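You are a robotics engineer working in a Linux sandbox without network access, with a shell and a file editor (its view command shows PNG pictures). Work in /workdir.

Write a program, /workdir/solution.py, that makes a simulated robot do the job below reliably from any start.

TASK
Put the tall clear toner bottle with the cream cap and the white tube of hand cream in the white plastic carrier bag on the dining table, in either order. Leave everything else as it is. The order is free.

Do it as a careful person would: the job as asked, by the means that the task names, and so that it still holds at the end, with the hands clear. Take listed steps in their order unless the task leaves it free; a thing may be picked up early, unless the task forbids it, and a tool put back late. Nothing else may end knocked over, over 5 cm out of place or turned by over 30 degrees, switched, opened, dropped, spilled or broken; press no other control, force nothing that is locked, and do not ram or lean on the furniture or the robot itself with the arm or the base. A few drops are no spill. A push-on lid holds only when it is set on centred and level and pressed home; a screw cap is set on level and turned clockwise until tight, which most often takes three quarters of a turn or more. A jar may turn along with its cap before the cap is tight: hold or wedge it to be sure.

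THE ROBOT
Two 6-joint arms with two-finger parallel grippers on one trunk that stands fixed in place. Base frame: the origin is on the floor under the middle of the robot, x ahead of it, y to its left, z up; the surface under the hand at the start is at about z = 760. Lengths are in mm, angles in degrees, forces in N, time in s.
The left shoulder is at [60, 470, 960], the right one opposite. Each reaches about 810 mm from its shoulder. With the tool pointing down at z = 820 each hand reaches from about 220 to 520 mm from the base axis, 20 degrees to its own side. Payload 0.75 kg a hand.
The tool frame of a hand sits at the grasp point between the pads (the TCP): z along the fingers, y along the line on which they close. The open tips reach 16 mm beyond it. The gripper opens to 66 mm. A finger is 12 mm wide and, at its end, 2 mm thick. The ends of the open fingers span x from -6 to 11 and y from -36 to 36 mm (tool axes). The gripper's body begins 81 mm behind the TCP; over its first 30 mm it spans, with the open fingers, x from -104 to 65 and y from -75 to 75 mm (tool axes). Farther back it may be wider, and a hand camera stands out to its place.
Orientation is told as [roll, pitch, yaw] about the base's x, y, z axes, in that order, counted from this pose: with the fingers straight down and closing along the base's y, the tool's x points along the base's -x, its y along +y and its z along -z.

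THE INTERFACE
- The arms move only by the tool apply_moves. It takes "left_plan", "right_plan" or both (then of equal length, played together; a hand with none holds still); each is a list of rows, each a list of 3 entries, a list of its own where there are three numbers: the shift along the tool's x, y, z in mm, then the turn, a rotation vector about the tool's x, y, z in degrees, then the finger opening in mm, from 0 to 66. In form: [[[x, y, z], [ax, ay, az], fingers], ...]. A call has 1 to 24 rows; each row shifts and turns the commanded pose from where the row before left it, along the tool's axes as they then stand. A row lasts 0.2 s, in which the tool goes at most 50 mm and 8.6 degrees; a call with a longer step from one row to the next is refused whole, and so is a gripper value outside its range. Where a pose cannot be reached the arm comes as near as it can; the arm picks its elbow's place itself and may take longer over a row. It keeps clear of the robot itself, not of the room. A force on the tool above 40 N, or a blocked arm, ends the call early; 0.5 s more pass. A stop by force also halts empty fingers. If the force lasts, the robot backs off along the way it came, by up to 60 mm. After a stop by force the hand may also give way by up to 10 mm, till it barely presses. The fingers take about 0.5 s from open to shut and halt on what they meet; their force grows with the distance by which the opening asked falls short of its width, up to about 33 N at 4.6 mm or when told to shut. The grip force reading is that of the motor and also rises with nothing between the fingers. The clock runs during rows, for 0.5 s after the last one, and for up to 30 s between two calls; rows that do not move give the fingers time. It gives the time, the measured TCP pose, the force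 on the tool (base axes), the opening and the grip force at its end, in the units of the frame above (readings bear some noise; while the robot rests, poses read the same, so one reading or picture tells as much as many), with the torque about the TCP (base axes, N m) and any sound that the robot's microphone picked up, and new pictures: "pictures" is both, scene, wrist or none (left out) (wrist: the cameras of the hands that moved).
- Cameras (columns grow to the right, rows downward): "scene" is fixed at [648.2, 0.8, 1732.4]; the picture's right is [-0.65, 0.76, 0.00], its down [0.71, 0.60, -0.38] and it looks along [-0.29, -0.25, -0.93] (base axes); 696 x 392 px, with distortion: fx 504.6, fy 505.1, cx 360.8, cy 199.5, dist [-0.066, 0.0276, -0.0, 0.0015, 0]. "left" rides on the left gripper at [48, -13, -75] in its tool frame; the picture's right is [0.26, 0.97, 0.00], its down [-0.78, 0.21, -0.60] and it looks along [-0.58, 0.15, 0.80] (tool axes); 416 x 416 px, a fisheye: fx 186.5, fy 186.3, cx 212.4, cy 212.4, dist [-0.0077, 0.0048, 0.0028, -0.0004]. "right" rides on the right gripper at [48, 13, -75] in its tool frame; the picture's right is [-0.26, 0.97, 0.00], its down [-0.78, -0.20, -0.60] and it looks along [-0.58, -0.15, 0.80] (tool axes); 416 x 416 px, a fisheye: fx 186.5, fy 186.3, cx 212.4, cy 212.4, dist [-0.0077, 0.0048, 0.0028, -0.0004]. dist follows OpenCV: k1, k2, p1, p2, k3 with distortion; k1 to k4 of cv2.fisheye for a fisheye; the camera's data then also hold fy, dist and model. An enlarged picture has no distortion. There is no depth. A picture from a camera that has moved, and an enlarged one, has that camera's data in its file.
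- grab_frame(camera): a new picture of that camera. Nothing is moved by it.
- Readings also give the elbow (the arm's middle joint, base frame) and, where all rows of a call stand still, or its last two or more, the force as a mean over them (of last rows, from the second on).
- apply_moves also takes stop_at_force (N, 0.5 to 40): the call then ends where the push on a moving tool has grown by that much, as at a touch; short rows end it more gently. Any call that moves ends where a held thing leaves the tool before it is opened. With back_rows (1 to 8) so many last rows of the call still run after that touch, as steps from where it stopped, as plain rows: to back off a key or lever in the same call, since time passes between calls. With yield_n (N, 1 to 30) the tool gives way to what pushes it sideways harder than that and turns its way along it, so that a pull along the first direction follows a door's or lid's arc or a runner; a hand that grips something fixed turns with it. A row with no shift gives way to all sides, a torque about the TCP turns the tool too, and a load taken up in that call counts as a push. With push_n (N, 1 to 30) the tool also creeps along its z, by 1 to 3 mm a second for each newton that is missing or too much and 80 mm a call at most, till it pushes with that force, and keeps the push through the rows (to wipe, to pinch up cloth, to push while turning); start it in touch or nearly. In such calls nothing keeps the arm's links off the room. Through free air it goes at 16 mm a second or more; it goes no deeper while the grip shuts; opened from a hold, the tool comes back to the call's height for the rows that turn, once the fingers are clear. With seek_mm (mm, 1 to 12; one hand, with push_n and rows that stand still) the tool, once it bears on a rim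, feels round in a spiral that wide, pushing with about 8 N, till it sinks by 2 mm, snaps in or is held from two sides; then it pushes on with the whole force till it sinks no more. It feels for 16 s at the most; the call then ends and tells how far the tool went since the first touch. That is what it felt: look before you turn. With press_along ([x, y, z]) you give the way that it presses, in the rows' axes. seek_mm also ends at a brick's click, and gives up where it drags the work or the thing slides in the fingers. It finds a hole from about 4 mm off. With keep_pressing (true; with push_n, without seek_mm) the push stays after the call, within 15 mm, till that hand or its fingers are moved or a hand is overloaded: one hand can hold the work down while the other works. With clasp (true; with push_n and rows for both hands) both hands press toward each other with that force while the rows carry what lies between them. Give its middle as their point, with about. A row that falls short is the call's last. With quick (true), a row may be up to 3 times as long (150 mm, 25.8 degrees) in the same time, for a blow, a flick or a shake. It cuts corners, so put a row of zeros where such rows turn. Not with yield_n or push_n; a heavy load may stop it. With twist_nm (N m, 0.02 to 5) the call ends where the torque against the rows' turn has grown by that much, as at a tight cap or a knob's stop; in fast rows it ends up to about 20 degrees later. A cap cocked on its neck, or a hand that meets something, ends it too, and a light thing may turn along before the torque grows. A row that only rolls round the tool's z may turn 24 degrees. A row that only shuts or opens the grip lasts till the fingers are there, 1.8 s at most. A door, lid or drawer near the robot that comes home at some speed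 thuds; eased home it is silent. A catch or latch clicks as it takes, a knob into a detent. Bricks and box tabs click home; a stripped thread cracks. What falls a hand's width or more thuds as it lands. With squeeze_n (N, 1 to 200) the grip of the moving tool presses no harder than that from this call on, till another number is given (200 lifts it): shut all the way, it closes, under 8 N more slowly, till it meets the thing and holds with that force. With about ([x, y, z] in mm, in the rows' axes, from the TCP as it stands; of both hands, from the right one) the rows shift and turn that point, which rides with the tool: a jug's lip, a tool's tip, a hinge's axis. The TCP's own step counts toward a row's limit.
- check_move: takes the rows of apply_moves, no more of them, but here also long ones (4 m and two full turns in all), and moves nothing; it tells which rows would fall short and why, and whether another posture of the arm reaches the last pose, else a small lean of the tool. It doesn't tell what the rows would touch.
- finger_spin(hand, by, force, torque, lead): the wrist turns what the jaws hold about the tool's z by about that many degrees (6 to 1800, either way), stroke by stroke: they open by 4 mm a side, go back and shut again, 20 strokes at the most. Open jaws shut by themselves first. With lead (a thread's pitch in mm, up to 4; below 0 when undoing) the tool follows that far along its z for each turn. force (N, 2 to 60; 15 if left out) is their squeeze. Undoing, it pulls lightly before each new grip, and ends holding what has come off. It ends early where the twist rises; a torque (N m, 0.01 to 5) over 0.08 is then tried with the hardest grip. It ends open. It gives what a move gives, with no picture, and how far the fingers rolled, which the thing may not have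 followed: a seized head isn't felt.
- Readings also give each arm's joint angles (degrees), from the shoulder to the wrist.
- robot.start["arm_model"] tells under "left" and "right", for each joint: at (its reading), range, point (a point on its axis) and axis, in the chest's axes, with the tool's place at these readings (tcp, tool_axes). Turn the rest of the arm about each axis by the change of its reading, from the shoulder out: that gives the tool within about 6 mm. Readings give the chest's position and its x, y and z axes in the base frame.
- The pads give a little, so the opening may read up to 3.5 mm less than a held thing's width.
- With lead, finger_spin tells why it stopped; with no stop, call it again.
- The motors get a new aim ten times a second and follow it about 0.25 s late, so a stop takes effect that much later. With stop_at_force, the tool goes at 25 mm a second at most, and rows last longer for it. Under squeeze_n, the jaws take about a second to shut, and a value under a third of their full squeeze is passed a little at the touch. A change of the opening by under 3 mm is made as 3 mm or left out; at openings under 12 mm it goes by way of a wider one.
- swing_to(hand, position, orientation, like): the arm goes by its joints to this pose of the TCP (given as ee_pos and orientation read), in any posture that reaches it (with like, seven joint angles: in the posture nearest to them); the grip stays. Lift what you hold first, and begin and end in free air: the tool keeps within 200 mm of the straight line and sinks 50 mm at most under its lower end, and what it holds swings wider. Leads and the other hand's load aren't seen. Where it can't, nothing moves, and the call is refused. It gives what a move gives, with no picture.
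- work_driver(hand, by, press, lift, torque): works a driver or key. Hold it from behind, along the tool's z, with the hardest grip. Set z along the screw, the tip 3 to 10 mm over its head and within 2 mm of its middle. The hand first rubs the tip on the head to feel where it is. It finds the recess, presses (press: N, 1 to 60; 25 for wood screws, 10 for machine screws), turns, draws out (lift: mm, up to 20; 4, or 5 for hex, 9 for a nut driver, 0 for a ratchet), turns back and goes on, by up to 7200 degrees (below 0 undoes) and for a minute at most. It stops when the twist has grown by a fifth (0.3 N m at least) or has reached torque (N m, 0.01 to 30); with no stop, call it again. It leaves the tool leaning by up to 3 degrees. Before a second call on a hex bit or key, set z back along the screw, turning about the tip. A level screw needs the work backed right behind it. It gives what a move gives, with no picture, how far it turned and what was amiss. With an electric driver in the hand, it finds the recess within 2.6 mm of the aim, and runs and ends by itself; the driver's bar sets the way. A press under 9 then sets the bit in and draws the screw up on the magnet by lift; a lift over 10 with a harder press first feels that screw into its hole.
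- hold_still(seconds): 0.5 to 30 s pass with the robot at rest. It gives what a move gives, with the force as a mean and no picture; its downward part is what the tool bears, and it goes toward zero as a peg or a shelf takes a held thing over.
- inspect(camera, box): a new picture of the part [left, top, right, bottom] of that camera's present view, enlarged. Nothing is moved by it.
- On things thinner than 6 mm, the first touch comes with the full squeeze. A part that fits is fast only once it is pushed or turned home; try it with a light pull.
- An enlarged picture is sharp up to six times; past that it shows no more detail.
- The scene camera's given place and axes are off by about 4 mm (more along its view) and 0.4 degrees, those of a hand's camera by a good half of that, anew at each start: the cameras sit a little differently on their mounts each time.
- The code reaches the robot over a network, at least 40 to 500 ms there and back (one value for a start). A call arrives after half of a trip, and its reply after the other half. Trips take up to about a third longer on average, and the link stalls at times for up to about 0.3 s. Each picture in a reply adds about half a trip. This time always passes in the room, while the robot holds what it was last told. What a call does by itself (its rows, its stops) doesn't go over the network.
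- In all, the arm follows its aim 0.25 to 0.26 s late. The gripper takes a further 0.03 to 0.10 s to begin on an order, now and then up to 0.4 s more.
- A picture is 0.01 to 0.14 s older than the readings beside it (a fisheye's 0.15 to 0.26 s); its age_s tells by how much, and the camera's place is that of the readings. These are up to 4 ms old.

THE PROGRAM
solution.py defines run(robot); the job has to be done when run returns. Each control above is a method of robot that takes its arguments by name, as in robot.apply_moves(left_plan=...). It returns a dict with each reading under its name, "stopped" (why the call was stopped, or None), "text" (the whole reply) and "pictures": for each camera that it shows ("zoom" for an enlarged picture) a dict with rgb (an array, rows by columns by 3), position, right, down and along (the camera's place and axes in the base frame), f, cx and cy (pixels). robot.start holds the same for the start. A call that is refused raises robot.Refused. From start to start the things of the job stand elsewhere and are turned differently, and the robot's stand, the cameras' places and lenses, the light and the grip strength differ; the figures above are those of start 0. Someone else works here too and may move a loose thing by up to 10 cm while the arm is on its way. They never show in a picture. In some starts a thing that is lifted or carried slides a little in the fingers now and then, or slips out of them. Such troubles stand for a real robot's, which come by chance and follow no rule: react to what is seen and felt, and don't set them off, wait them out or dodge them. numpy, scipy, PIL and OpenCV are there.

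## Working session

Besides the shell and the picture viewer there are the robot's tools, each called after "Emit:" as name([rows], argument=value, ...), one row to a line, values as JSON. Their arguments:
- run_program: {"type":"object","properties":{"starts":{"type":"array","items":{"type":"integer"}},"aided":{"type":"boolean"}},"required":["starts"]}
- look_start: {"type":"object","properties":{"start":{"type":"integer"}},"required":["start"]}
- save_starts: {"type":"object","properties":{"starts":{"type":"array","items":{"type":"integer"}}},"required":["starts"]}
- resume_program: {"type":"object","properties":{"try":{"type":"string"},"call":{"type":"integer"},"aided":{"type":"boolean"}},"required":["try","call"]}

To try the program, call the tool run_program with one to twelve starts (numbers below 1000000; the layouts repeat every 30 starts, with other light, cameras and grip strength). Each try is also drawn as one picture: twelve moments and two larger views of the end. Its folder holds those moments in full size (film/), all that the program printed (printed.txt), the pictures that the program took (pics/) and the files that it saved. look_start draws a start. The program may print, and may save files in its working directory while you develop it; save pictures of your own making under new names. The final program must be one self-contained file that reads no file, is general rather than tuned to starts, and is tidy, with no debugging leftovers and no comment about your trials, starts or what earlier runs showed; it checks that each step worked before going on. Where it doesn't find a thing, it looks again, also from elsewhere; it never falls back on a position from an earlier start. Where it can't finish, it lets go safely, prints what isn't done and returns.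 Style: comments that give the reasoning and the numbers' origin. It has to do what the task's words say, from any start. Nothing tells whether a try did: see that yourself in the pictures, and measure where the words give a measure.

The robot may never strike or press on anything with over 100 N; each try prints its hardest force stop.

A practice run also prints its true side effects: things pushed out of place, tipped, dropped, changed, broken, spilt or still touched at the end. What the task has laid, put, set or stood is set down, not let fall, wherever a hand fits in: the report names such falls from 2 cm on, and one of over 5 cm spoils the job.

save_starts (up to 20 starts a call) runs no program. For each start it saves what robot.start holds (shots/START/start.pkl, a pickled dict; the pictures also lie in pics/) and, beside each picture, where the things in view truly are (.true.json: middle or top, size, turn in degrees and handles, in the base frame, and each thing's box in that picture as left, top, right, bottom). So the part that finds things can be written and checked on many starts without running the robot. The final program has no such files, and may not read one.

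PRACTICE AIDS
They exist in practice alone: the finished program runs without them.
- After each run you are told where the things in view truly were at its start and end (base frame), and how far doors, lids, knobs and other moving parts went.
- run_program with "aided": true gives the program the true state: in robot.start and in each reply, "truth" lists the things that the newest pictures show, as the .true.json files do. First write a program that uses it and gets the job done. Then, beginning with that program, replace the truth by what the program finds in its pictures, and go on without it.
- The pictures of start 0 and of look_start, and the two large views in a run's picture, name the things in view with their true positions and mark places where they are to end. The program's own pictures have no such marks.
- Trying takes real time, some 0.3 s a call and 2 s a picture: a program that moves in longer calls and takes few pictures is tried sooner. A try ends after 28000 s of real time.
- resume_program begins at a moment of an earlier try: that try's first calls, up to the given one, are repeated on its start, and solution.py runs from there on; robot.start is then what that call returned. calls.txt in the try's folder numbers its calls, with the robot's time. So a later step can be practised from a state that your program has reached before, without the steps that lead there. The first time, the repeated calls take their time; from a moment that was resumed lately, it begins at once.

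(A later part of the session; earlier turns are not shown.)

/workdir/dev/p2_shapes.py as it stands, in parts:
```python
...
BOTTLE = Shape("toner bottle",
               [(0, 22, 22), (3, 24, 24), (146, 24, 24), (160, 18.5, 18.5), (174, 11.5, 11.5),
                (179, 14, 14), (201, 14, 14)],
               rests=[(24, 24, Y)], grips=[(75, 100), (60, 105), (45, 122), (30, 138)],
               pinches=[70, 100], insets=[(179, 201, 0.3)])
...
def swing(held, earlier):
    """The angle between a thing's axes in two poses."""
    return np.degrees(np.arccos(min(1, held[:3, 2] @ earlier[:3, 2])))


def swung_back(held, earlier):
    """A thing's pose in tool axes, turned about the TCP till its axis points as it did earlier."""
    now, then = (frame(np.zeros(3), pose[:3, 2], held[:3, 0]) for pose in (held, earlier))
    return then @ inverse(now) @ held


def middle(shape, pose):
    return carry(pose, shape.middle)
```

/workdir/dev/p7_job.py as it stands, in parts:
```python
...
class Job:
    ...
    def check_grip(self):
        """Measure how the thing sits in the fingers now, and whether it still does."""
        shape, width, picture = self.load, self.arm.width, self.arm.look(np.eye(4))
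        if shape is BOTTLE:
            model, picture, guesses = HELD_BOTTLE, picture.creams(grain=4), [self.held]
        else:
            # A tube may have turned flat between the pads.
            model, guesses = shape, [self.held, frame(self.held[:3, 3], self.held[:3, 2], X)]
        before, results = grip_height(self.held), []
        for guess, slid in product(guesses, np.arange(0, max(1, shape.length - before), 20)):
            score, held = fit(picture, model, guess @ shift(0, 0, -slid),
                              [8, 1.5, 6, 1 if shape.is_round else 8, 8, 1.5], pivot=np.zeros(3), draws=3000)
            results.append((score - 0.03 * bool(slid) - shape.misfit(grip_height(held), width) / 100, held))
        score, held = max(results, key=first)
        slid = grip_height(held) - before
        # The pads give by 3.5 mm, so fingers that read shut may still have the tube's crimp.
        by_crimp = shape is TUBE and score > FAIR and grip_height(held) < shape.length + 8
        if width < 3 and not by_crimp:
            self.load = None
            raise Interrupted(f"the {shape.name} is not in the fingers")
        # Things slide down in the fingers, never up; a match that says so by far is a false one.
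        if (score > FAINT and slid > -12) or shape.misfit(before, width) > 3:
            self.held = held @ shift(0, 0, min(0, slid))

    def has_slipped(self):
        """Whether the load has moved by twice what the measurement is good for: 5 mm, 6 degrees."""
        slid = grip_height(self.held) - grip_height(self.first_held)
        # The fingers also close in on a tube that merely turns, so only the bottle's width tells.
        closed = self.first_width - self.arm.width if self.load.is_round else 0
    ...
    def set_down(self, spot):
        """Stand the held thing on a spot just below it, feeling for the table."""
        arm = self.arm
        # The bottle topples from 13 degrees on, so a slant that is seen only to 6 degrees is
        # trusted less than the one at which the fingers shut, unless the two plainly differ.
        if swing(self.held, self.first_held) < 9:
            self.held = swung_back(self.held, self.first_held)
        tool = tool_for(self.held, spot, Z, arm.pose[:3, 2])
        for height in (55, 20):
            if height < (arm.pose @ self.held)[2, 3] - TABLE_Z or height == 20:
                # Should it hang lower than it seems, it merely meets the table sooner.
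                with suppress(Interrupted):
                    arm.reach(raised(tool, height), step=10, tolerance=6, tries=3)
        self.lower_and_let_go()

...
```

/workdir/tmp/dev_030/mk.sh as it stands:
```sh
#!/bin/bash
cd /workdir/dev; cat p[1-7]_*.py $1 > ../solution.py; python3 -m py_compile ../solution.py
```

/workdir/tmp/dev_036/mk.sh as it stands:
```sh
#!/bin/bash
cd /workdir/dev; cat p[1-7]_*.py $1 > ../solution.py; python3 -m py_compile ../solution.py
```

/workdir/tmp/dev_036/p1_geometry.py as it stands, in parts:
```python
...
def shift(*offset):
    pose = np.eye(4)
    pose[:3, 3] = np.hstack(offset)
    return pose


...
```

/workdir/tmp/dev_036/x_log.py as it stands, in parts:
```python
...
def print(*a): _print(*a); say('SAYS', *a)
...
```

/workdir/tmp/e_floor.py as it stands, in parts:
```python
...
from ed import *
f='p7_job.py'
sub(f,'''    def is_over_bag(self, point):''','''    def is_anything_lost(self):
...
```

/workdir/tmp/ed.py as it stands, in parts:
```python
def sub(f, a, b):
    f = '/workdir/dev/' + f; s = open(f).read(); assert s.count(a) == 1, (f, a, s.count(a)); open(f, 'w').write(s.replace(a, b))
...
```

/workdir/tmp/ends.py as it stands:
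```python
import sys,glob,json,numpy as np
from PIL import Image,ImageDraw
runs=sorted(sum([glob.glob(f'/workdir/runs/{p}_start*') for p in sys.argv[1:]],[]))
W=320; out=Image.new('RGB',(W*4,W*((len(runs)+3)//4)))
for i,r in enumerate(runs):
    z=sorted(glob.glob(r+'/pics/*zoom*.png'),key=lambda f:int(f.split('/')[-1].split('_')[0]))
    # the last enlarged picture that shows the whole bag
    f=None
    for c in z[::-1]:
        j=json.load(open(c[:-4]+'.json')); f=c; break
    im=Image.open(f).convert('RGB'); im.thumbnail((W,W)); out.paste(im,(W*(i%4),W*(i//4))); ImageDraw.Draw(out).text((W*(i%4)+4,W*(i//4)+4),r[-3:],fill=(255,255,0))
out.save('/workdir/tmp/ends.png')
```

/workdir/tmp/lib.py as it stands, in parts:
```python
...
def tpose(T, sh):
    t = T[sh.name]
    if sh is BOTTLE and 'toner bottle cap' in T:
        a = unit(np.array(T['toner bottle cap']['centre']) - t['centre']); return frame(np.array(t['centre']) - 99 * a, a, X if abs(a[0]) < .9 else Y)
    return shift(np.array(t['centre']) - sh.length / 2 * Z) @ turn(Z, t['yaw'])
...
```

```bash
cd /workdir; cat > tmp/drag2.py <<'E'
import sys; sys.path.insert(0,'/workdir/tmp')
from lib import *
for r in sorted(sum([glob.glob(f'/workdir/runs/{p}_start*') for p in sys.argv[1:]],[])):
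    try: L=pickle.load(open(r+'/log.pkl','rb'))
    except Exception: continue
    out=[];b0=None
    for n,who,h,q,pose,w,T,F in L['calls']:
        if 'lay_in_bag' in who and 'carry_to' not in who and 'toner bottle cap' in T and 'plastic carrier bag' in T:
            P=tpose(T,BOTTLE); b=np.array(T['plastic carrier bag']['centre'],float)
            if np.linalg.norm(middle(BOTTLE,P)-pose[:3,3])>150 and not out: continue
            if not out and (w<39.5 or pose[2,3]<860 or np.linalg.norm(middle(BOTTLE,P)-pose[:3,3])>50): continue
            if b0 is None: b0=b
            out.append((who[-1][:3],P[:3,3]-[*b0[:2],760],np.degrees(np.arcsin(P[2,2])),b-b0))
        elif out: break
    if out:
        print(r[-12:],'final',out[-1][3][:2])
        print('    ',' | '.join('%s %d,%d,%d %d° b%d,%d'%(a[0],*f,s,*d[:2]) for a,f,s,d in out[1:] if a=='lay'))
E
python3 tmp/drag2.py 026 027 028 035 036 038 039 | cut -c1-260
```

```text
026_start101 final [-6.  7.]
     l -47,29,57 39° b0,0 | l -49,28,49 39° b0,0 | l -61,70,43 30° b0,0 | l -68,109,37 21° b0,0 | l -68,133,43 12° b1,6 | l -70,130,36 13° b1,6 | l -69,130,32 1° b1,5
026_start118 final [-7.  8.]
     l -61,68,33 34° b0,0 | l -64,109,33 26° b0,0 | l -68,135,38 17° b0,6 | l -70,131,32 17° b0,6 | l -68,130,29 5° b-1,5
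026_start227 final [-6. -1.]
     l -47,22,52 38° b0,0 | l -51,22,45 38° b0,0 | l -64,63,36 28° b0,0 | l -66,101,33 21° b0,0 | l -69,126,32 13° b0,0 | l -72,123,27 0° b-3,-1
026_start236 final [-2.  6.]
     l -47,28,47 39° b0,0 | l -61,70,37 29° b0,0 | l -57,75,41 29° b0,0 | l -63,109,38 21° b0,0 | l -68,133,37 12° b0,2 | l -67,131,34 0° b0,4
026_start267 final [-12.  -9.]
     l -49,18,47 40° b0,0 | l -50,20,40 40° b0,0 | l -63,61,32 31° b0,0 | l -67,102,33 22° b0,0 | l -69,127,34 14° b0,0 | l -71,124,27 14° b0,-3 | l -69,123,25 1° b1,-3
026_start272 final [-22.  13.]
     l -51,50,43 41° b0,0 | l -53,48,35 42° b0,0 | l -64,91,27 32° b0,0 | l -69,131,30 24° b0,2 | l -70,156,26 18° b-7,21 | l -68,156,25 6° b-7,21
027_start272 final [-12.  12.]
     l -49,43,63 33° b0,0 | l -51,45,53 34° b0,0 | l -60,83,44 24° b0,0 | l -59,87,47 23° b0,0 | l -63,124,52 15° b1,3 | l -63,124,47 15° b1,3 | l -65,144,48 7° b0,13 | l -66,140,45 -5° b1,13
027_start300 final [-1.  8.]
     l -44,28,51 38° b0,0 | l -54,70,51 28° b-1,4 | l -59,104,43 20° b-1,5 | l -64,131,42 12° b0,7 | l -60,129,41 -1° b0,6
027_start301 final [-13.  -4.]
     l -47,21,53 34° b0,0 | l -51,19,41 35° b0,0 | l -60,61,37 26° b0,0 | l -64,98,37 17° b0,0 | l -68,123,39 9° b0,0 | l -71,119,32 9° b0,0 | l -64,113,29 0° b1,-1
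027_start303 final [-8.  0.]
     l -48,28,50 38° b0,0 | l -62,68,37 29° b0,0 | l -57,73,43 27° b0,0 | l -63,107,44 19° b0,1 | l -68,131,39 12° b0,2 | l -70,127,34 -1° b-1,1
027_start304 final [-19.  -4.]
     l -50,24,55 38° b0,0 | l -51,25,49 38° b0,0 | l -64,66,36 29° b0,0 | l -63,70,39 28° b0,0 | l -66,101,41 21° b0,1 | l -71,129,39 12° b0,1 | l -69,124,38 0° b-1,1 | l -71,124,33 -1° b-3,0
027_start305 final [-5.  3.]
     l -47,27,47 41° b0,0 | l -58,69,44 31° b0,0 | l -59,107,42 22° b0,1 | l -63,133,41 15° b1,5 | l -66,129,36 15° b1,5 | l -65,124,33 2° b1,3
027_start306 final [-8.  0.]
     l -53,25,39 38° b0,0 | l -55,25,38 37° b0,0 | l -55,67,56 27° b0,2 | l -57,70,45 27° b0,2 | l -65,103,35 20° b0,2 | l -70,129,36 12° b0,3 | l -71,126,29 -1° b-5,0
027_start307 final [-11.  -8.]
     l -45,21,58 35° b0,0 | l -47,21,52 35° b0,0 | l -54,63,47 26° b0,0 | l -62,100,42 17° b0,0 | l -69,123,40 9° b0,1 | l -67,117,34 -1° b-1,-4
027_start308 final [-3.  1.]
     l -47,26,48 37° b0,0 | l -59,67,43 27° b0,0 | l -60,100,41 20° b0,0 | l -64,129,40 11° b0,1 | l -69,125,35 11° b0,0 | l -67,122,37 -1° b0,-1
027_start309 final [-9.  7.]
     l -43,33,61 33° b0,0 | l -45,32,54 33° b0,0 | l -59,72,44 24° b0,0 | l -56,76,45 23° b0,0 | l -60,108,47 16° b0,0 | l -64,135,47 7° b2,6 | l -65,133,42 7° b2,6 | l -65,128,40 -4° b3,6
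027_start310 final [-6.  9.]
     l -43,32,54 36° b0,0 | l -56,73,45 26° b0,0 | l -53,78,47 25° b0,0 | l -56,111,51 17° b1,1 | l -60,137,48 10° b2,7 | l -62,132,41 9° b2,7 | l -63,131,40 9° b2,7 | l -59,131,54 -3° b2,7 | l -61,130,44 -3° b2,7
028_start330 final [-6. 24.]
     l -55,73,55 27° b-2,9 | l -64,109,49 19° b-6,26 | l -69,134,48 11° b-6,26 | l -65,126,43 -1° b-5,25
028_start333 final [-9.  6.]
     l -55,21,48 38° b0,0 | l -66,59,37 29° b0,0 | l -64,66,41 28° b0,0 | l -68,99,40 20° b0,0 | l -72,126,40 12° b0,1 | l -71,122,37 12° b0,0 | l -76,117,31 -2° b-2,5
028_start335 final [-6. 70.]
     l -50,19,139 39° b0,0 | l -51,21,142 39° b0,0 | l -43,29,78 36° b0,0 | l -51,30,39 38° b0,0 | l -47,30,44 39° b0,0 | l -33,71,40 28° b-1,21 | l -18,104,34 20° b-1,45 | l -14,132,29 12° b-2,65 | l -15,128,27 12° b-3,64 | l -12,125,28 12° b-3,64 | l -12,127
028_start338 final [-10.  -2.]
     l -46,28,58 39° b0,0 | l -47,27,50 39° b0,0 | l -60,67,41 29° b0,0 | l -57,73,44 28° b0,0 | l -63,106,45 21° b0,0 | l -66,129,42 12° b1,1 | l -67,121,33 -1° b-2,-4
028_start339 final [-3.  2.]
     l -39,13,151 37° b0,0 | l -40,22,61 37° b0,0 | l -45,23,50 37° b0,0 | l -52,64,40 28° b0,0 | l -55,105,42 19° b0,1 | l -59,106,39 19° b0,1 | l -67,125,34 12° b0,1 | l -66,125,30 -1° b-1,0
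028_start340 final [-5.  4.]
     l -53,21,41 39° b0,0 | l -60,65,36 30° b0,0 | l -64,102,36 21° b0,0 | l -71,127,30 13° b-1,3 | l -69,123,28 0° b-3,2
035_start528 final [-8.  8.]
     l -46,32,44 39° b0,0 | l -57,73,40 29° b0,0 | l -58,111,38 21° b0,1 | l -63,138,37 12° b1,5 | l -66,133,27 0° b-3,9 | l -68,132,28 0° b-4,9
035_start531 final [-6.  5.]
     l -65,66,44 24° b0,0 | l -74,104,42 15° b0,0 | l -74,128,45 7° b1,3 | l -75,125,40 7° b1,3 | l -76,121,39 -4° b3,3
035_start533 final [-3. -1.]
     l -47,16,51 37° b0,0 | l -51,16,46 37° b0,0 | l -66,56,37 28° b0,0 | l -68,95,34 20° b0,0 | l -73,120,36 11° b0,0 | l -70,116,28 0° b0,-1
035_start620 final [-4.  8.]
     l -47,32,50 36° b0,0 | l -58,73,49 27° b0,0 | l -63,112,48 17° b0,0 | l -64,135,49 10° b2,9 | l -65,132,46 9° b2,9 | l -66,128,39 -1° b1,7
036_start660 final [-4.  3.]
     l -57,68,42 29° b0,0 | l -63,105,35 21° b0,0 | l -68,130,35 13° b0,1 | l -67,127,26 0° b-2,2
036_start661 final [-7.  4.]
     l -48,26,51 38° b0,0 | l -51,27,46 38° b0,0 | l -63,67,38 28° b0,0 | l -59,73,42 27° b0,0 | l -65,105,39 19° b0,0 | l -67,132,42 11° b0,4 | l -68,128,36 12° b0,4 | l -71,124,30 0° b0,3
036_start671 final [-6. 11.]
     l -54,31,46 38° b0,0 | l -57,31,46 38° b0,0 | l -63,73,54 28° b0,0 | l -62,75,47 28° b0,0 | l -70,108,43 21° b0,0 | l -72,135,46 12° b1,9 | l -74,132,39 12° b1,9 | l -76,126,39 0° b1,8
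036_start680 final [-9.  3.]
     l -49,26,54 36° b0,0 | l -52,27,46 36° b0,0 | l -60,69,45 27° b0,0 | l -64,108,41 18° b0,1 | l -66,130,42 11° b0,2 | l -71,127,33 10° b0,2 | l -72,126,34 10° b-1,2 | l -70,126,32 -2° b-1,3
038_start530 final [-7. 12.]
     l -46,31,53 37° b0,0 | l -57,74,40 27° b0,0 | l -64,114,43 19° b0,1 | l -66,138,43 11° b1,8 | l -66,134,40 11° b1,8 | l -68,131,37 -1° b-2,7
038_start740 final [-5.  5.]
     l -42,27,56 36° b0,0 | l -44,27,48 36° b0,0 | l -55,69,42 26° b0,0 | l -58,109,45 17° b0,0 | l -65,130,41 9° b1,2 | l -61,126,39 -3° b1,1
038_start770 final [-5.  4.]
     l -42,24,57 35° b0,0 | l -44,23,51 35° b0,0 | l -60,63,39 26° b0,0 | l -56,69,46 25° b0,0 | l -63,99,40 18° b0,0 | l -65,126,40 9° b0,0 | l -67,123,34 9° b0,0 | l -65,121,40 -3° b1,0 | l -65,120,35 -3° b0,-1
039_start530 final [-6.  8.]
     l -51,33,54 37° b0,0 | l -53,32,43 38° b0,0 | l -58,74,45 27° b0,0 | l -63,113,40 19° b0,1 | l -66,138,42 11° b0,7 | l -69,132,37 11° b0,6 | l -68,131,36 0° b-1,5
039_start680 final [-8.  3.]
     l -46,19,154 37° b0,0 | l -48,25,64 37° b0,0 | l -53,26,45 37° b0,0 | l -58,69,38 28° b0,0 | l -64,107,39 19° b0,0 | l -70,131,36 11° b0,2 | l -69,126,28 -1° b-2,2
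039_start710 final [-9.  2.]
     l -46,16,152 37° b0,0 | l -50,23,76 36° b0,0 | l -51,24,53 37° b0,0 | l -57,65,42 28° b0,0 | l -66,104,37 19° b0,0 | l -66,129,40 11° b0,2 | l -68,126,36 11° b0,2 | l -70,122,33 -1° b-3,1
```

```bash
cd /workdir; grep -n "SURVEY\|PICK\|SAYS\|INJ" runs/028_start335/log.txt | cut -c1-170; n=$(grep -n "lay_in_b/let_go" runs/028_start335/log.txt | head -1 | cut -d: -f1); sed -n "$((n-32)),$((n+6))p" runs/028_start335/log.txt | grep -v "check_gr" | cut -c1-170
```

```text
10:SURVEY [('ton', '[-239 165 101]'), ('han', '[-201 334 70]')] bag [638 -251 760] yaw 0 todo ['ton', 'han']
11:PICK right toner bottle [398 -87 760] standing angle 60 h 104 across 41 q [49 23 123 0 -26 0] cost 0.15
45:INJECTED drop toner bottle
52:SAYS Looking again, because the toner bottle has slipped in the fingers.
127:SURVEY [('ton', '[-188 18 24]'), ('han', '[-368 224 70]')] bag [650 -297 760] yaw -29 todo ['ton', 'han']
128:PICK right toner bottle [406 -237 784] LYING angle 87 h 106 across 0 q [32 50 66 0 68 4] cost inf
229:SURVEY [('ton', '[-6 -54 23]'), ('han', '[-250 256 70]')] bag [646 -203 760] yaw -10 todo ['han']
230:PICK right hand cream tube [444 93 760] standing angle 70 h 57 across 58 q [55 55 78 0 -22 0] cost 0.18
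236:SAYS Looking again, because the hand cream tube has been moved.
248:SURVEY [('han', '[-264 274 70]'), ('ton', '[-28 -37 22]')] bag [670 -216 760] yaw -6 todo ['han']
249:PICK right hand cream tube [434 82 760] standing angle 70 h 57 across 88 q [55 52 82 0 -25 0] cost 0.06
280:INJECTED drop hand cream tube
290:SAYS Looking again, because the hand cream tube has slipped in the fingers.
328:SURVEY [('han', '[-254 177 70]'), ('ton', '[-29 -36 26]')] bag [670 -217 760] yaw -5 todo ['han']
329:PICK right hand cream tube [432 -19 760] standing angle 70 h 57 across 89 q [50 43 105 0 -38 0] cost 0.00
331:SAYS Looking again, because the right arm stopped in row 6 (right hand): the force on the tool passed its limit at 62 N (the readings are from after the stop); the co
344:SURVEY [('han', '[-253 176 70]'), ('ton', '[-27 -37 25]')] bag [668 -216 760] yaw -5 todo ['han']
345:PICK right hand cream tube [432 -19 760] standing angle 60 h 56 across 31 q [66 55 70 -71 63 116] cost 1.18
439:SURVEY [('ton', '[-23 -47 24]')] bag [672 -203 760] yaw 5 todo []
440:SAYS The toner bottle is in the bag.
441:SAYS The hand cream tube is in the bag.
#81 t126 pick/approach r1 w65.9 [502 -188 781] d[2 1 4] F6
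#82 t127 bag_it/pick r3 w42.6 [501 -188 780] d[2 3 3] F8 ton[503 -188 784]t90 pla[673 -277 795]
#83 t128 pick/withdraw r3 w42.6 [494 -190 790] d[9 6 -7] F11 ton[496 -191 794]t93
#84 t129 pick/withdraw r3 w42.6 [504 -186 821] d[1 1 3] F12 ton[505 -186 824]t90 pla[672 -276 796]
#86 t133 lay_in_b/carry_to r11 w42.6 [464 -212 971] d[48 30 -116] F10 ton[467 -212 975]t93 pla[672 -276 795]
#87 t136 lay_in_b/carry_to r11 w42.6 [511 -258 973] d[-45 48 29] F20 ton[512 -252 975]t78
#88 t139 lay_in_b/carry_to r11 w42.6 [556 -306 964] d[-41 48 16] F24 ton[560 -296 963]t55
#89 t141 lay_in_b/carry_to r9 w42.6 [590 -341 965] d[-30 35 7] F20 ton[598 -329 963]t50
     fit lay_in_b/confirm_ car 0.13 moved [3 -1 0] err [-19 -23 0]
     fit lay_in_b/confirm_ car 0.25 moved [22 22 0] err [0 1 0]
#92 t144 bag_it/lay_in_b r1 w42.6 [595 -342 965] d[-2 0 9] F9 ton[602 -329 963]t51
#93 t144 bag_it/lay_in_b r1 w42.6 [594 -342 965] d[2 0 18] F8 ton[602 -330 963]t51
#94 t145 bag_it/lay_in_b r1 w42.6 [593 -341 967] d[2 -1 26] F11 ton[601 -329 965]t51
#95 t147 bag_it/lay_in_b r7 w42.6 [597 -335 899] d[-2 -6 103] F5 ton[604 -323 897]t54
#96 t149 bag_it/lay_in_b r3 w42.6 [594 -332 863] d[3 -1 41] F24 ton[601 -320 861]t51
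#97 t149 bag_it/lay_in_b r1 w42.6 [597 -330 870] d[1 1 4] F24 ton[604 -319 867]t51
#98 t151 bag_it/lay_in_b r3 w42.6 [606 -299 849] d[-7 -30 30] F25 ton[614 -288 848]t61 pla[671 -255 795]
#99 t152 bag_it/lay_in_b r3 w42.6 [619 -272 828] d[-8 -27 28] F24 ton[626 -260 829]t69 pla[671 -231 794]
#100 t153 bag_it/lay_in_b r3 w42.6 [624 -248 809] d[-2 -19 28] F12 ton[631 -237 811]t78 pla[670 -211 794]
#101 t154 bag_it/lay_in_b r1 w42.6 [622 -251 809] d[7 4 14] F14 ton[629 -240 810]t77 pla[669 -212 794]
#102 t155 bag_it/lay_in_b r1 w42.6 [624 -254 810] d[5 3 17] F19 ton[631 -243 811]t77
#103 t156 bag_it/lay_in_b r4 w42.2 [627 -254 787] d[3 3 43] F22 ton[634 -244 791]t94 pla[671 -207 793]
#104 t158 lay_in_b/let_go r3 w55.7 [628 -255 790] d[2 3 16] F12 ton[635 -244 784]t90 pla[666 -206 792]
#105 t158 let_go/withdraw r2 w56.3 [631 -255 802] d[0 3 5] F12 ton[641 -246 784]t90 pla[665 -206 791]
#106 t160 let_go/withdraw r3 w56.3 [608 -250 824] d[28 1 0] F26 ton[644 -247 784]t90
#107 t161 let_go/withdraw r5 w56.3 [584 -246 890] d[28 1 -34] F23 pla[666 -206 790]
#108 t164 park/travel r11 w56.3 [550 -313 1058] d[35 70 -140] F24
#109 t167 park/travel r11 w56.3 [483 -449 1084] d[61 132 -5] F20
#110 t170 park/travel r11 w56.3 [379 -534 1096] d[97 84 3] F16
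```

```bash
cd /workdir; cat > tmp/e_711.py <<'E'
import sys; sys.path.insert(0,'/workdir/tmp')
from ed import *
f='p7_job.py'
sub(f,'''        # The bottle topples from 13 degrees on, so a slant that is seen only to 6 degrees is
        # trusted less than the one at which the fingers shut, unless the two plainly differ.
        if swing(self.held, self.first_held) < 9:
            self.held = swung_back(self.held, self.first_held)
''','')
sub(f,'''            self.held = held @ shift(0, 0, min(0, slid))
''','''            self.held = held @ shift(0, 0, min(0, slid))
        # The bottle topples from a slant of 13 degrees, and being clear it shows its slant only to
        # 6.  The one at which the fingers shut is truer, unless the two plainly differ.
        if shape is BOTTLE and swing(self.held, self.first_held) < 9:
            self.held = swung_back(self.held, self.first_held)
''')
E
python3 tmp/e_711.py; bash dev/mk.sh x_log.py; awk 'length>110' dev/p*.py
```

```text
(no output)
```

Emit:
run_program(starts=[706,703,708,712,713,714,715,716,717,718,719,720], aided=true)

```text
start 706: the program ran to its end; ended at 205 s after 143 calls; force stops 0; side effects: none; picture: runs/040_start706/film.png
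truly, at the start (base frame, mm): toner bottle middle [396.0, 98.0, 859.0], turned -166.0 degrees; plastic carrier bag middle [644.0, -247.0, 806.0]; hand cream tube middle [544.0, 137.0, 830.0], turned -53.0 degrees; toner bottle cap middle [396.0, 98.0, 953.0], turned -166.0 degrees
truly, at the end (base frame, mm): toner bottle middle [624.0, -206.0, 784.0], turned 18.0 degrees; plastic carrier bag middle [633.0, -241.0, 797.0]; hand cream tube middle [559.0, -226.0, 773.0], turned -167.0 degrees
truly, parts that move: wipe pack lid turns from 0 (shut) to 160 (open) degrees: -0 at the start, -0 to -0 on the way, -0 at the end
The toner bottle is in the bag.
The hand cream tube is in the bag.

start 703: the program ran to its end; ended at 199 s after 142 calls; force stops 0; side effects: none; picture: runs/040_start703/film.png
truly, at the start (base frame, mm): toner bottle middle [473.0, 78.0, 859.0], turned 99.0 degrees; plastic carrier bag middle [694.0, -247.0, 806.0]; hand cream tube middle [519.0, 199.0, 830.0], turned -147.0 degrees; toner bottle cap middle [473.0, 78.0, 953.0], turned 100.0 degrees
truly, at the end (base frame, mm): toner bottle middle [652.0, -221.0, 784.0], turned 11.0 degrees; plastic carrier bag middle [675.0, -245.0, 795.0]; hand cream tube middle [595.0, -240.0, 774.0], turned 3.0 degrees
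truly, parts that move: wipe pack lid turns from 0 (shut) to 160 (open) degrees: -0 at the start, -0 to -0 on the way, -0 at the end
The toner bottle is in the bag.
The hand cream tube is in the bag.

start 708: the program ran to its end; ended at 328 s after 253 calls; force stops 0; side effects: none; picture: runs/040_start708/film.png
truly, at the start (base frame, mm): toner bottle middle [262.0, 100.0, 859.0], turned 168.0 degrees; plastic carrier bag middle [644.0, -198.0, 806.0]; hand cream tube middle [521.0, 278.0, 830.0], turned -112.0 degrees; toner bottle cap middle [262.0, 100.0, 953.0], turned 168.0 degrees
truly, at the end (base frame, mm): toner bottle middle [629.0, -156.0, 783.0], turned -170.0 degrees; plastic carrier bag middle [629.0, -191.0, 796.0]; hand cream tube middle [582.0, -160.0, 773.0], turned 5.0 degrees
truly, parts that move: wipe pack lid turns from 0 (shut) to 160 (open) degrees: -0 at the start, -0 to -0 on the way, -0 at the end
Interrupted, because the toner bottle has slipped in the fingers.
Interrupted, because the toner bottle has slipped in the fingers.
The toner bottle is in the bag.
The hand cream tube is in the bag.

start 712: the program ran to its end; ended at 219 s after 134 calls; force stops 0; side effects: none; picture: runs/040_start712/film.png
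truly, at the start (base frame, mm): toner bottle middle [418.0, 102.0, 859.0], turned -128.0 degrees; plastic carrier bag middle [644.0, -247.0, 806.0]; hand cream tube middle [585.0, 80.0, 830.0], turned -91.0 degrees; toner bottle cap middle [418.0, 102.0, 953.0], turned -128.0 degrees
truly, at the end (base frame, mm): toner bottle middle [622.0, -213.0, 784.0], turned 11.0 degrees; plastic carrier bag middle [636.0, -239.0, 796.0]; hand cream tube middle [550.0, -214.0, 773.0], turned -176.0 degrees
truly, parts that move: wipe pack lid turns from 0 (shut) to 160 (open) degrees: -0 at the start, -0 to -0 on the way, -0 at the end
The toner bottle is in the bag.
The hand cream tube is in the bag.

start 713: the program ran to its end; ended at 148 s after 99 calls; force stops 0; side effects: none; picture: runs/040_start713/film.png
truly, at the start (base frame, mm): toner bottle middle [398.0, 128.0, 859.0], turned 178.0 degrees; plastic carrier bag middle [644.0, -297.0, 806.0]; hand cream tube middle [475.0, -47.0, 830.0], turned 97.0 degrees; toner bottle cap middle [398.0, 128.0, 953.0], turned 178.0 degrees
truly, at the end (base frame, mm): toner bottle middle [619.0, -266.0, 784.0], turned 13.0 degrees; plastic carrier bag middle [642.0, -291.0, 796.0]; hand cream tube middle [551.0, -280.0, 773.0], turned 11.0 degrees
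truly, parts that move: wipe pack lid turns from 0 (shut) to 160 (open) degrees: -0 at the start, -0 to -0 on the way, -0 at the end
The toner bottle is in the bag.
The hand cream tube is in the bag.

start 714: the program ran to its end; ended at 187 s after 113 calls; force stops 0; side effects: none; picture: runs/040_start714/film.png
truly, at the start (base frame, mm): toner bottle middle [306.0, -112.0, 859.0], turned -155.0 degrees; plastic carrier bag middle [644.0, -247.0, 806.0]; hand cream tube middle [474.0, 38.0, 830.0], turned -179.0 degrees; toner bottle cap middle [306.0, -112.0, 953.0], turned -155.0 degrees
truly, at the end (base frame, mm): toner bottle middle [625.0, -225.0, 784.0], turned 13.0 degrees; plastic carrier bag middle [634.0, -250.0, 796.0]; hand cream tube middle [564.0, -244.0, 773.0], turned 0.0 degrees
The toner bottle is in the bag.
The hand cream tube is in the bag.

start 715: the program ran to its end; ended at 157 s after 103 calls; force stops 0; side effects: none; picture: runs/040_start715/film.png
truly, at the start (base frame, mm): toner bottle middle [257.0, 119.0, 859.0], turned 179.0 degrees; plastic carrier bag middle [644.0, -197.0, 806.0]; hand cream tube middle [445.0, 1.0, 830.0], turned -4.0 degrees; toner bottle cap middle [257.0, 119.0, 953.0], turned 180.0 degrees
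truly, at the end (base frame, mm): toner bottle middle [625.0, -165.0, 783.0], turned 18.0 degrees; plastic carrier bag middle [635.0, -191.0, 797.0]; hand cream tube middle [570.0, -183.0, 773.0], turned -176.0 degrees
truly, parts that move: wipe pack lid turns from 0 (shut) to 160 (open) degrees: -0 at the start, -0 to -0 on the way, -0 at the end
The toner bottle is in the bag.
The hand cream tube is in the bag.

start 716: the program ran to its end; ended at 180 s after 106 calls; force stops 0; side effects: none; picture: runs/040_start716/film.png
truly, at the start (base frame, mm): toner bottle middle [237.0, -47.0, 859.0], turned -92.0 degrees; plastic carrier bag middle [644.0, -247.0, 806.0]; hand cream tube middle [499.0, 11.0, 830.0], turned -100.0 degrees; toner bottle cap middle [237.0, -47.0, 953.0], turned -92.0 degrees
truly, at the end (base frame, mm): toner bottle middle [632.0, -212.0, 784.0], turned 7.0 degrees; plastic carrier bag middle [646.0, -241.0, 798.0]; hand cream tube middle [559.0, -225.0, 773.0], turned -167.0 degrees
truly, parts that move: wipe pack lid turns from 0 (shut) to 160 (open) degrees: -0 at the start, -0 to -0 on the way, -0 at the end
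The toner bottle is in the bag.
The hand cream tube is in the bag.

start 717: the program ran to its end; ended at 231 s after 147 calls; force stops 0; side effects: none; picture: runs/040_start717/film.png
truly, at the start (base frame, mm): toner bottle middle [367.0, 43.0, 859.0], turned -24.0 degrees; plastic carrier bag middle [644.0, -298.0, 806.0]; hand cream tube middle [351.0, 198.0, 830.0], turned -25.0 degrees; toner bottle cap middle [367.0, 43.0, 953.0], turned -24.0 degrees
truly, at the end (base frame, mm): toner bottle middle [634.0, -262.0, 784.0], turned -160.0 degrees; plastic carrier bag middle [647.0, -293.0, 796.0]; hand cream tube middle [569.0, -293.0, 773.0], turned -164.0 degrees
truly, parts that move: wipe pack lid turns from 0 (shut) to 160 (open) degrees: -0 at the start, -0 to -0 on the way, -0 at the end
Interrupted, because the toner bottle has slipped in the fingers.
The toner bottle is in the bag.
The hand cream tube is in the bag.

start 718: the program ran to its end; ended at 168 s after 97 calls; force stops 0; side effects: none; picture: runs/040_start718/film.png
truly, at the start (base frame, mm): toner bottle middle [298.0, 20.0, 859.0], turned 70.0 degrees; plastic carrier bag middle [644.0, -198.0, 806.0]; hand cream tube middle [448.0, 119.0, 830.0], turned -143.0 degrees; toner bottle cap middle [298.0, 20.0, 953.0], turned 70.0 degrees
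truly, at the end (base frame, mm): toner bottle middle [611.0, -161.0, 784.0], turned -168.0 degrees; plastic carrier bag middle [624.0, -190.0, 797.0]; hand cream tube middle [556.0, -168.0, 775.0], turned 2.0 degrees
truly, parts that move: wipe pack lid turns from 0 (shut) to 160 (open) degrees: -0 at the start, -0 to -0 on the way, -0 at the end
The toner bottle is in the bag.
The hand cream tube is in the bag.

start 719: the program ran to its end; ended at 163 s after 97 calls; force stops 0; side effects: none; picture: runs/040_start719/film.png
truly, at the start (base frame, mm): toner bottle middle [333.0, -114.0, 859.0], turned 151.0 degrees; plastic carrier bag middle [644.0, -248.0, 806.0]; hand cream tube middle [513.0, 66.0, 830.0], turned 93.0 degrees; toner bottle cap middle [333.0, -114.0, 953.0], turned 151.0 degrees
truly, at the end (base frame, mm): toner bottle middle [634.0, -213.0, 784.0], turned 20.0 degrees; plastic carrier bag middle [645.0, -244.0, 797.0]; hand cream tube middle [561.0, -241.0, 773.0], turned 19.0 degrees
truly, parts that move: wipe pack lid turns from 0 (shut) to 160 (open) degrees: -0 at the start, -0 to -0 on the way, -0 at the end
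The toner bottle is in the bag.
The hand cream tube is in the bag.

start 720: the program ran to its end; ended at 144 s after 105 calls; force stops 0; side effects: none; picture: runs/040_start720/film.png
truly, at the start (base frame, mm): toner bottle middle [396.0, -16.0, 859.0], turned 67.0 degrees; plastic carrier bag middle [644.0, -298.0, 806.0]; hand cream tube middle [424.0, -142.0, 830.0], turned -74.0 degrees; toner bottle cap middle [396.0, -16.0, 953.0], turned 67.0 degrees
truly, at the end (base frame, mm): toner bottle middle [632.0, -254.0, 784.0], turned 16.0 degrees; plastic carrier bag middle [641.0, -285.0, 797.0]; hand cream tube middle [559.0, -274.0, 773.0], turned -162.0 degrees
truly, parts that move: wipe pack lid turns from 0 (shut) to 160 (open) degrees: -0 at the start, -0 to -0 on the way, -0 at the end
The toner bottle is in the bag.
The hand cream tube is in the bag.
```

```bash
cd /workdir; python3 tmp/tilt.py 040; python3 tmp/drag2.py 040 | cut -c1-230; grep -c thud runs/040_*/log.txt | tr '\n' ' '; python3 tmp/ends.py 040
```

```text
040_start703 80 left tube tilt 2
040_start706 87 left tube tilt 2
040_start708 46 right BOTTLE fwd 0.3 left 1.3 w 41.4 q [  52.   52.   66.   87.   72. -117.]
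040_start708 92 right BOTTLE fwd -12.9 left 1.2 w 35.1 q [ 54.  45.  81. -79. -58.  54.]
040_start708 193 left tube tilt 3
040_start712 81 left tube tilt 2
040_start717 46 right BOTTLE fwd -0.6 left -0.2 w 44.8 q [ 52.  37. 104. -32. -41.  18.]
040_start703 final [-14.   3.]
     l -62,60,30 30° b0,0 | l -58,65,36 29° b0,0 | l -66,99,32 22° b0,0 | l -70,125,31 14° b-2,2 | l -65,124,29 1° b-4,1 | l -68,123,23 1° b-7,2
040_start706 final [-8.  5.]
     l -44,25,56 37° b0,0 | l -46,27,49 38° b0,0 | l -63,67,38 28° b0,0 | l -59,72,44 27° b0,0 | l -63,104,40 20° b0,0 | l -71,131,37 12° b0,1 | l -66,128,38 -1° b1,2 | l -68,128,36 -1° b0,2
040_start708 final [-4. 12.]
     l -49,34,60 37° b0,0 | l -50,33,46 37° b0,0 | l -51,34,47 37° b0,0 | l -54,76,50 27° b0,3 | l -64,113,43 19° b0,3 | l -65,137,46 10° b1,8 | l -65,133,38 -1° b1,8
040_start712 final [-3. 10.]
     l -47,33,47 40° b0,0 | l -58,70,37 31° b0,0 | l -56,75,40 30° b0,0 | l -62,111,41 22° b0,0 | l -64,137,41 14° b1,7 | l -65,133,35 14° b1,7 | l -64,131,37 1° b1,7
040_start713 final [-6.  4.]
     l -48,9,141 36° b0,0 | l -49,10,151 36° b0,0 | l -50,21,75 36° b0,0 | l -54,21,42 36° b0,0 | l -54,21,43 36° b0,0 | l -60,61,44 26° b0,0 | l -65,99,37 18° b0,0 | l -67,124,41 10° b0,0 | l -68,122,35 10° b0,0 | l -70,119,31 -1
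040_start714 final [-6. -4.]
     l -48,21,49 40° b0,0 | l -52,21,48 40° b0,0 | l -56,61,56 30° b0,1 | l -55,63,47 30° b0,1 | l -59,97,45 21° b0,1 | l -64,125,43 14° b0,2 | l -68,119,36 13° b0,2 | l -64,117,34 1° b-3,-1
040_start715 final [-6.  4.]
     l -40,23,50 38° b0,0 | l -49,21,36 38° b0,0 | l -52,22,35 39° b0,0 | l -56,67,53 29° b0,3 | l -56,71,42 28° b0,3 | l -61,99,36 21° b0,3 | l -64,130,41 12° b0,4 | l -66,125,36 12° b0,4 | l -63,122,35 0° b0,4
040_start716 final [-1.  8.]
     l -38,26,53 38° b0,0 | l -53,67,39 29° b0,0 | l -56,109,41 20° b0,0 | l -59,134,46 12° b0,4 | l -63,128,34 12° b0,4 | l -63,126,35 12° b0,4 | l -59,130,43 0° b0,4 | l -58,127,38 0° b0,4
040_start717 final [-1.  2.]
     l -40,6,141 41° b0,0 | l -43,5,142 41° b0,0 | l -46,14,63 40° b0,0 | l -45,12,45 41° b0,0 | l -51,56,35 32° b0,0 | l -59,95,31 23° b0,0 | l -64,123,30 15° b0,0 | l -67,119,25 15° b0,1 | l -65,120,26 2° b0,1
040_start718 final [-13.   7.]
     l -46,23,44 44° b0,0 | l -60,67,29 35° b0,0 | l -64,106,29 26° b0,0 | l -72,135,29 20° b-2,5 | l -69,132,27 7° b-3,8
040_start719 final [-2.  1.]
     l -40,19,52 39° b0,0 | l -45,20,42 39° b0,0 | l -52,61,38 30° b0,0 | l -59,100,36 22° b0,1 | l -61,122,33 14° b0,1 | l -60,121,31 0° b0,-2
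040_start720 final [-5. 11.]
     l -51,67,25 36° b0,0 | l -55,106,26 28° b0,1 | l -63,132,20 20° b-3,7 | l -62,132,24 1° b-5,11
runs/040_start703/log.txt:0 runs/040_start706/log.txt:0 runs/040_start708/log.txt:1 runs/040_start712/log.txt:0 runs/040_start713/log.txt:0 runs/040_start714/log.txt:0 runs/040_start715/log.txt:0 runs/040_start716/log.txt:0 runs/040_start717/log.txt:0 runs/040_start718/log.txt:0 runs/040_start719/log.txt:0 runs/040_start720/log.txt:0 
```

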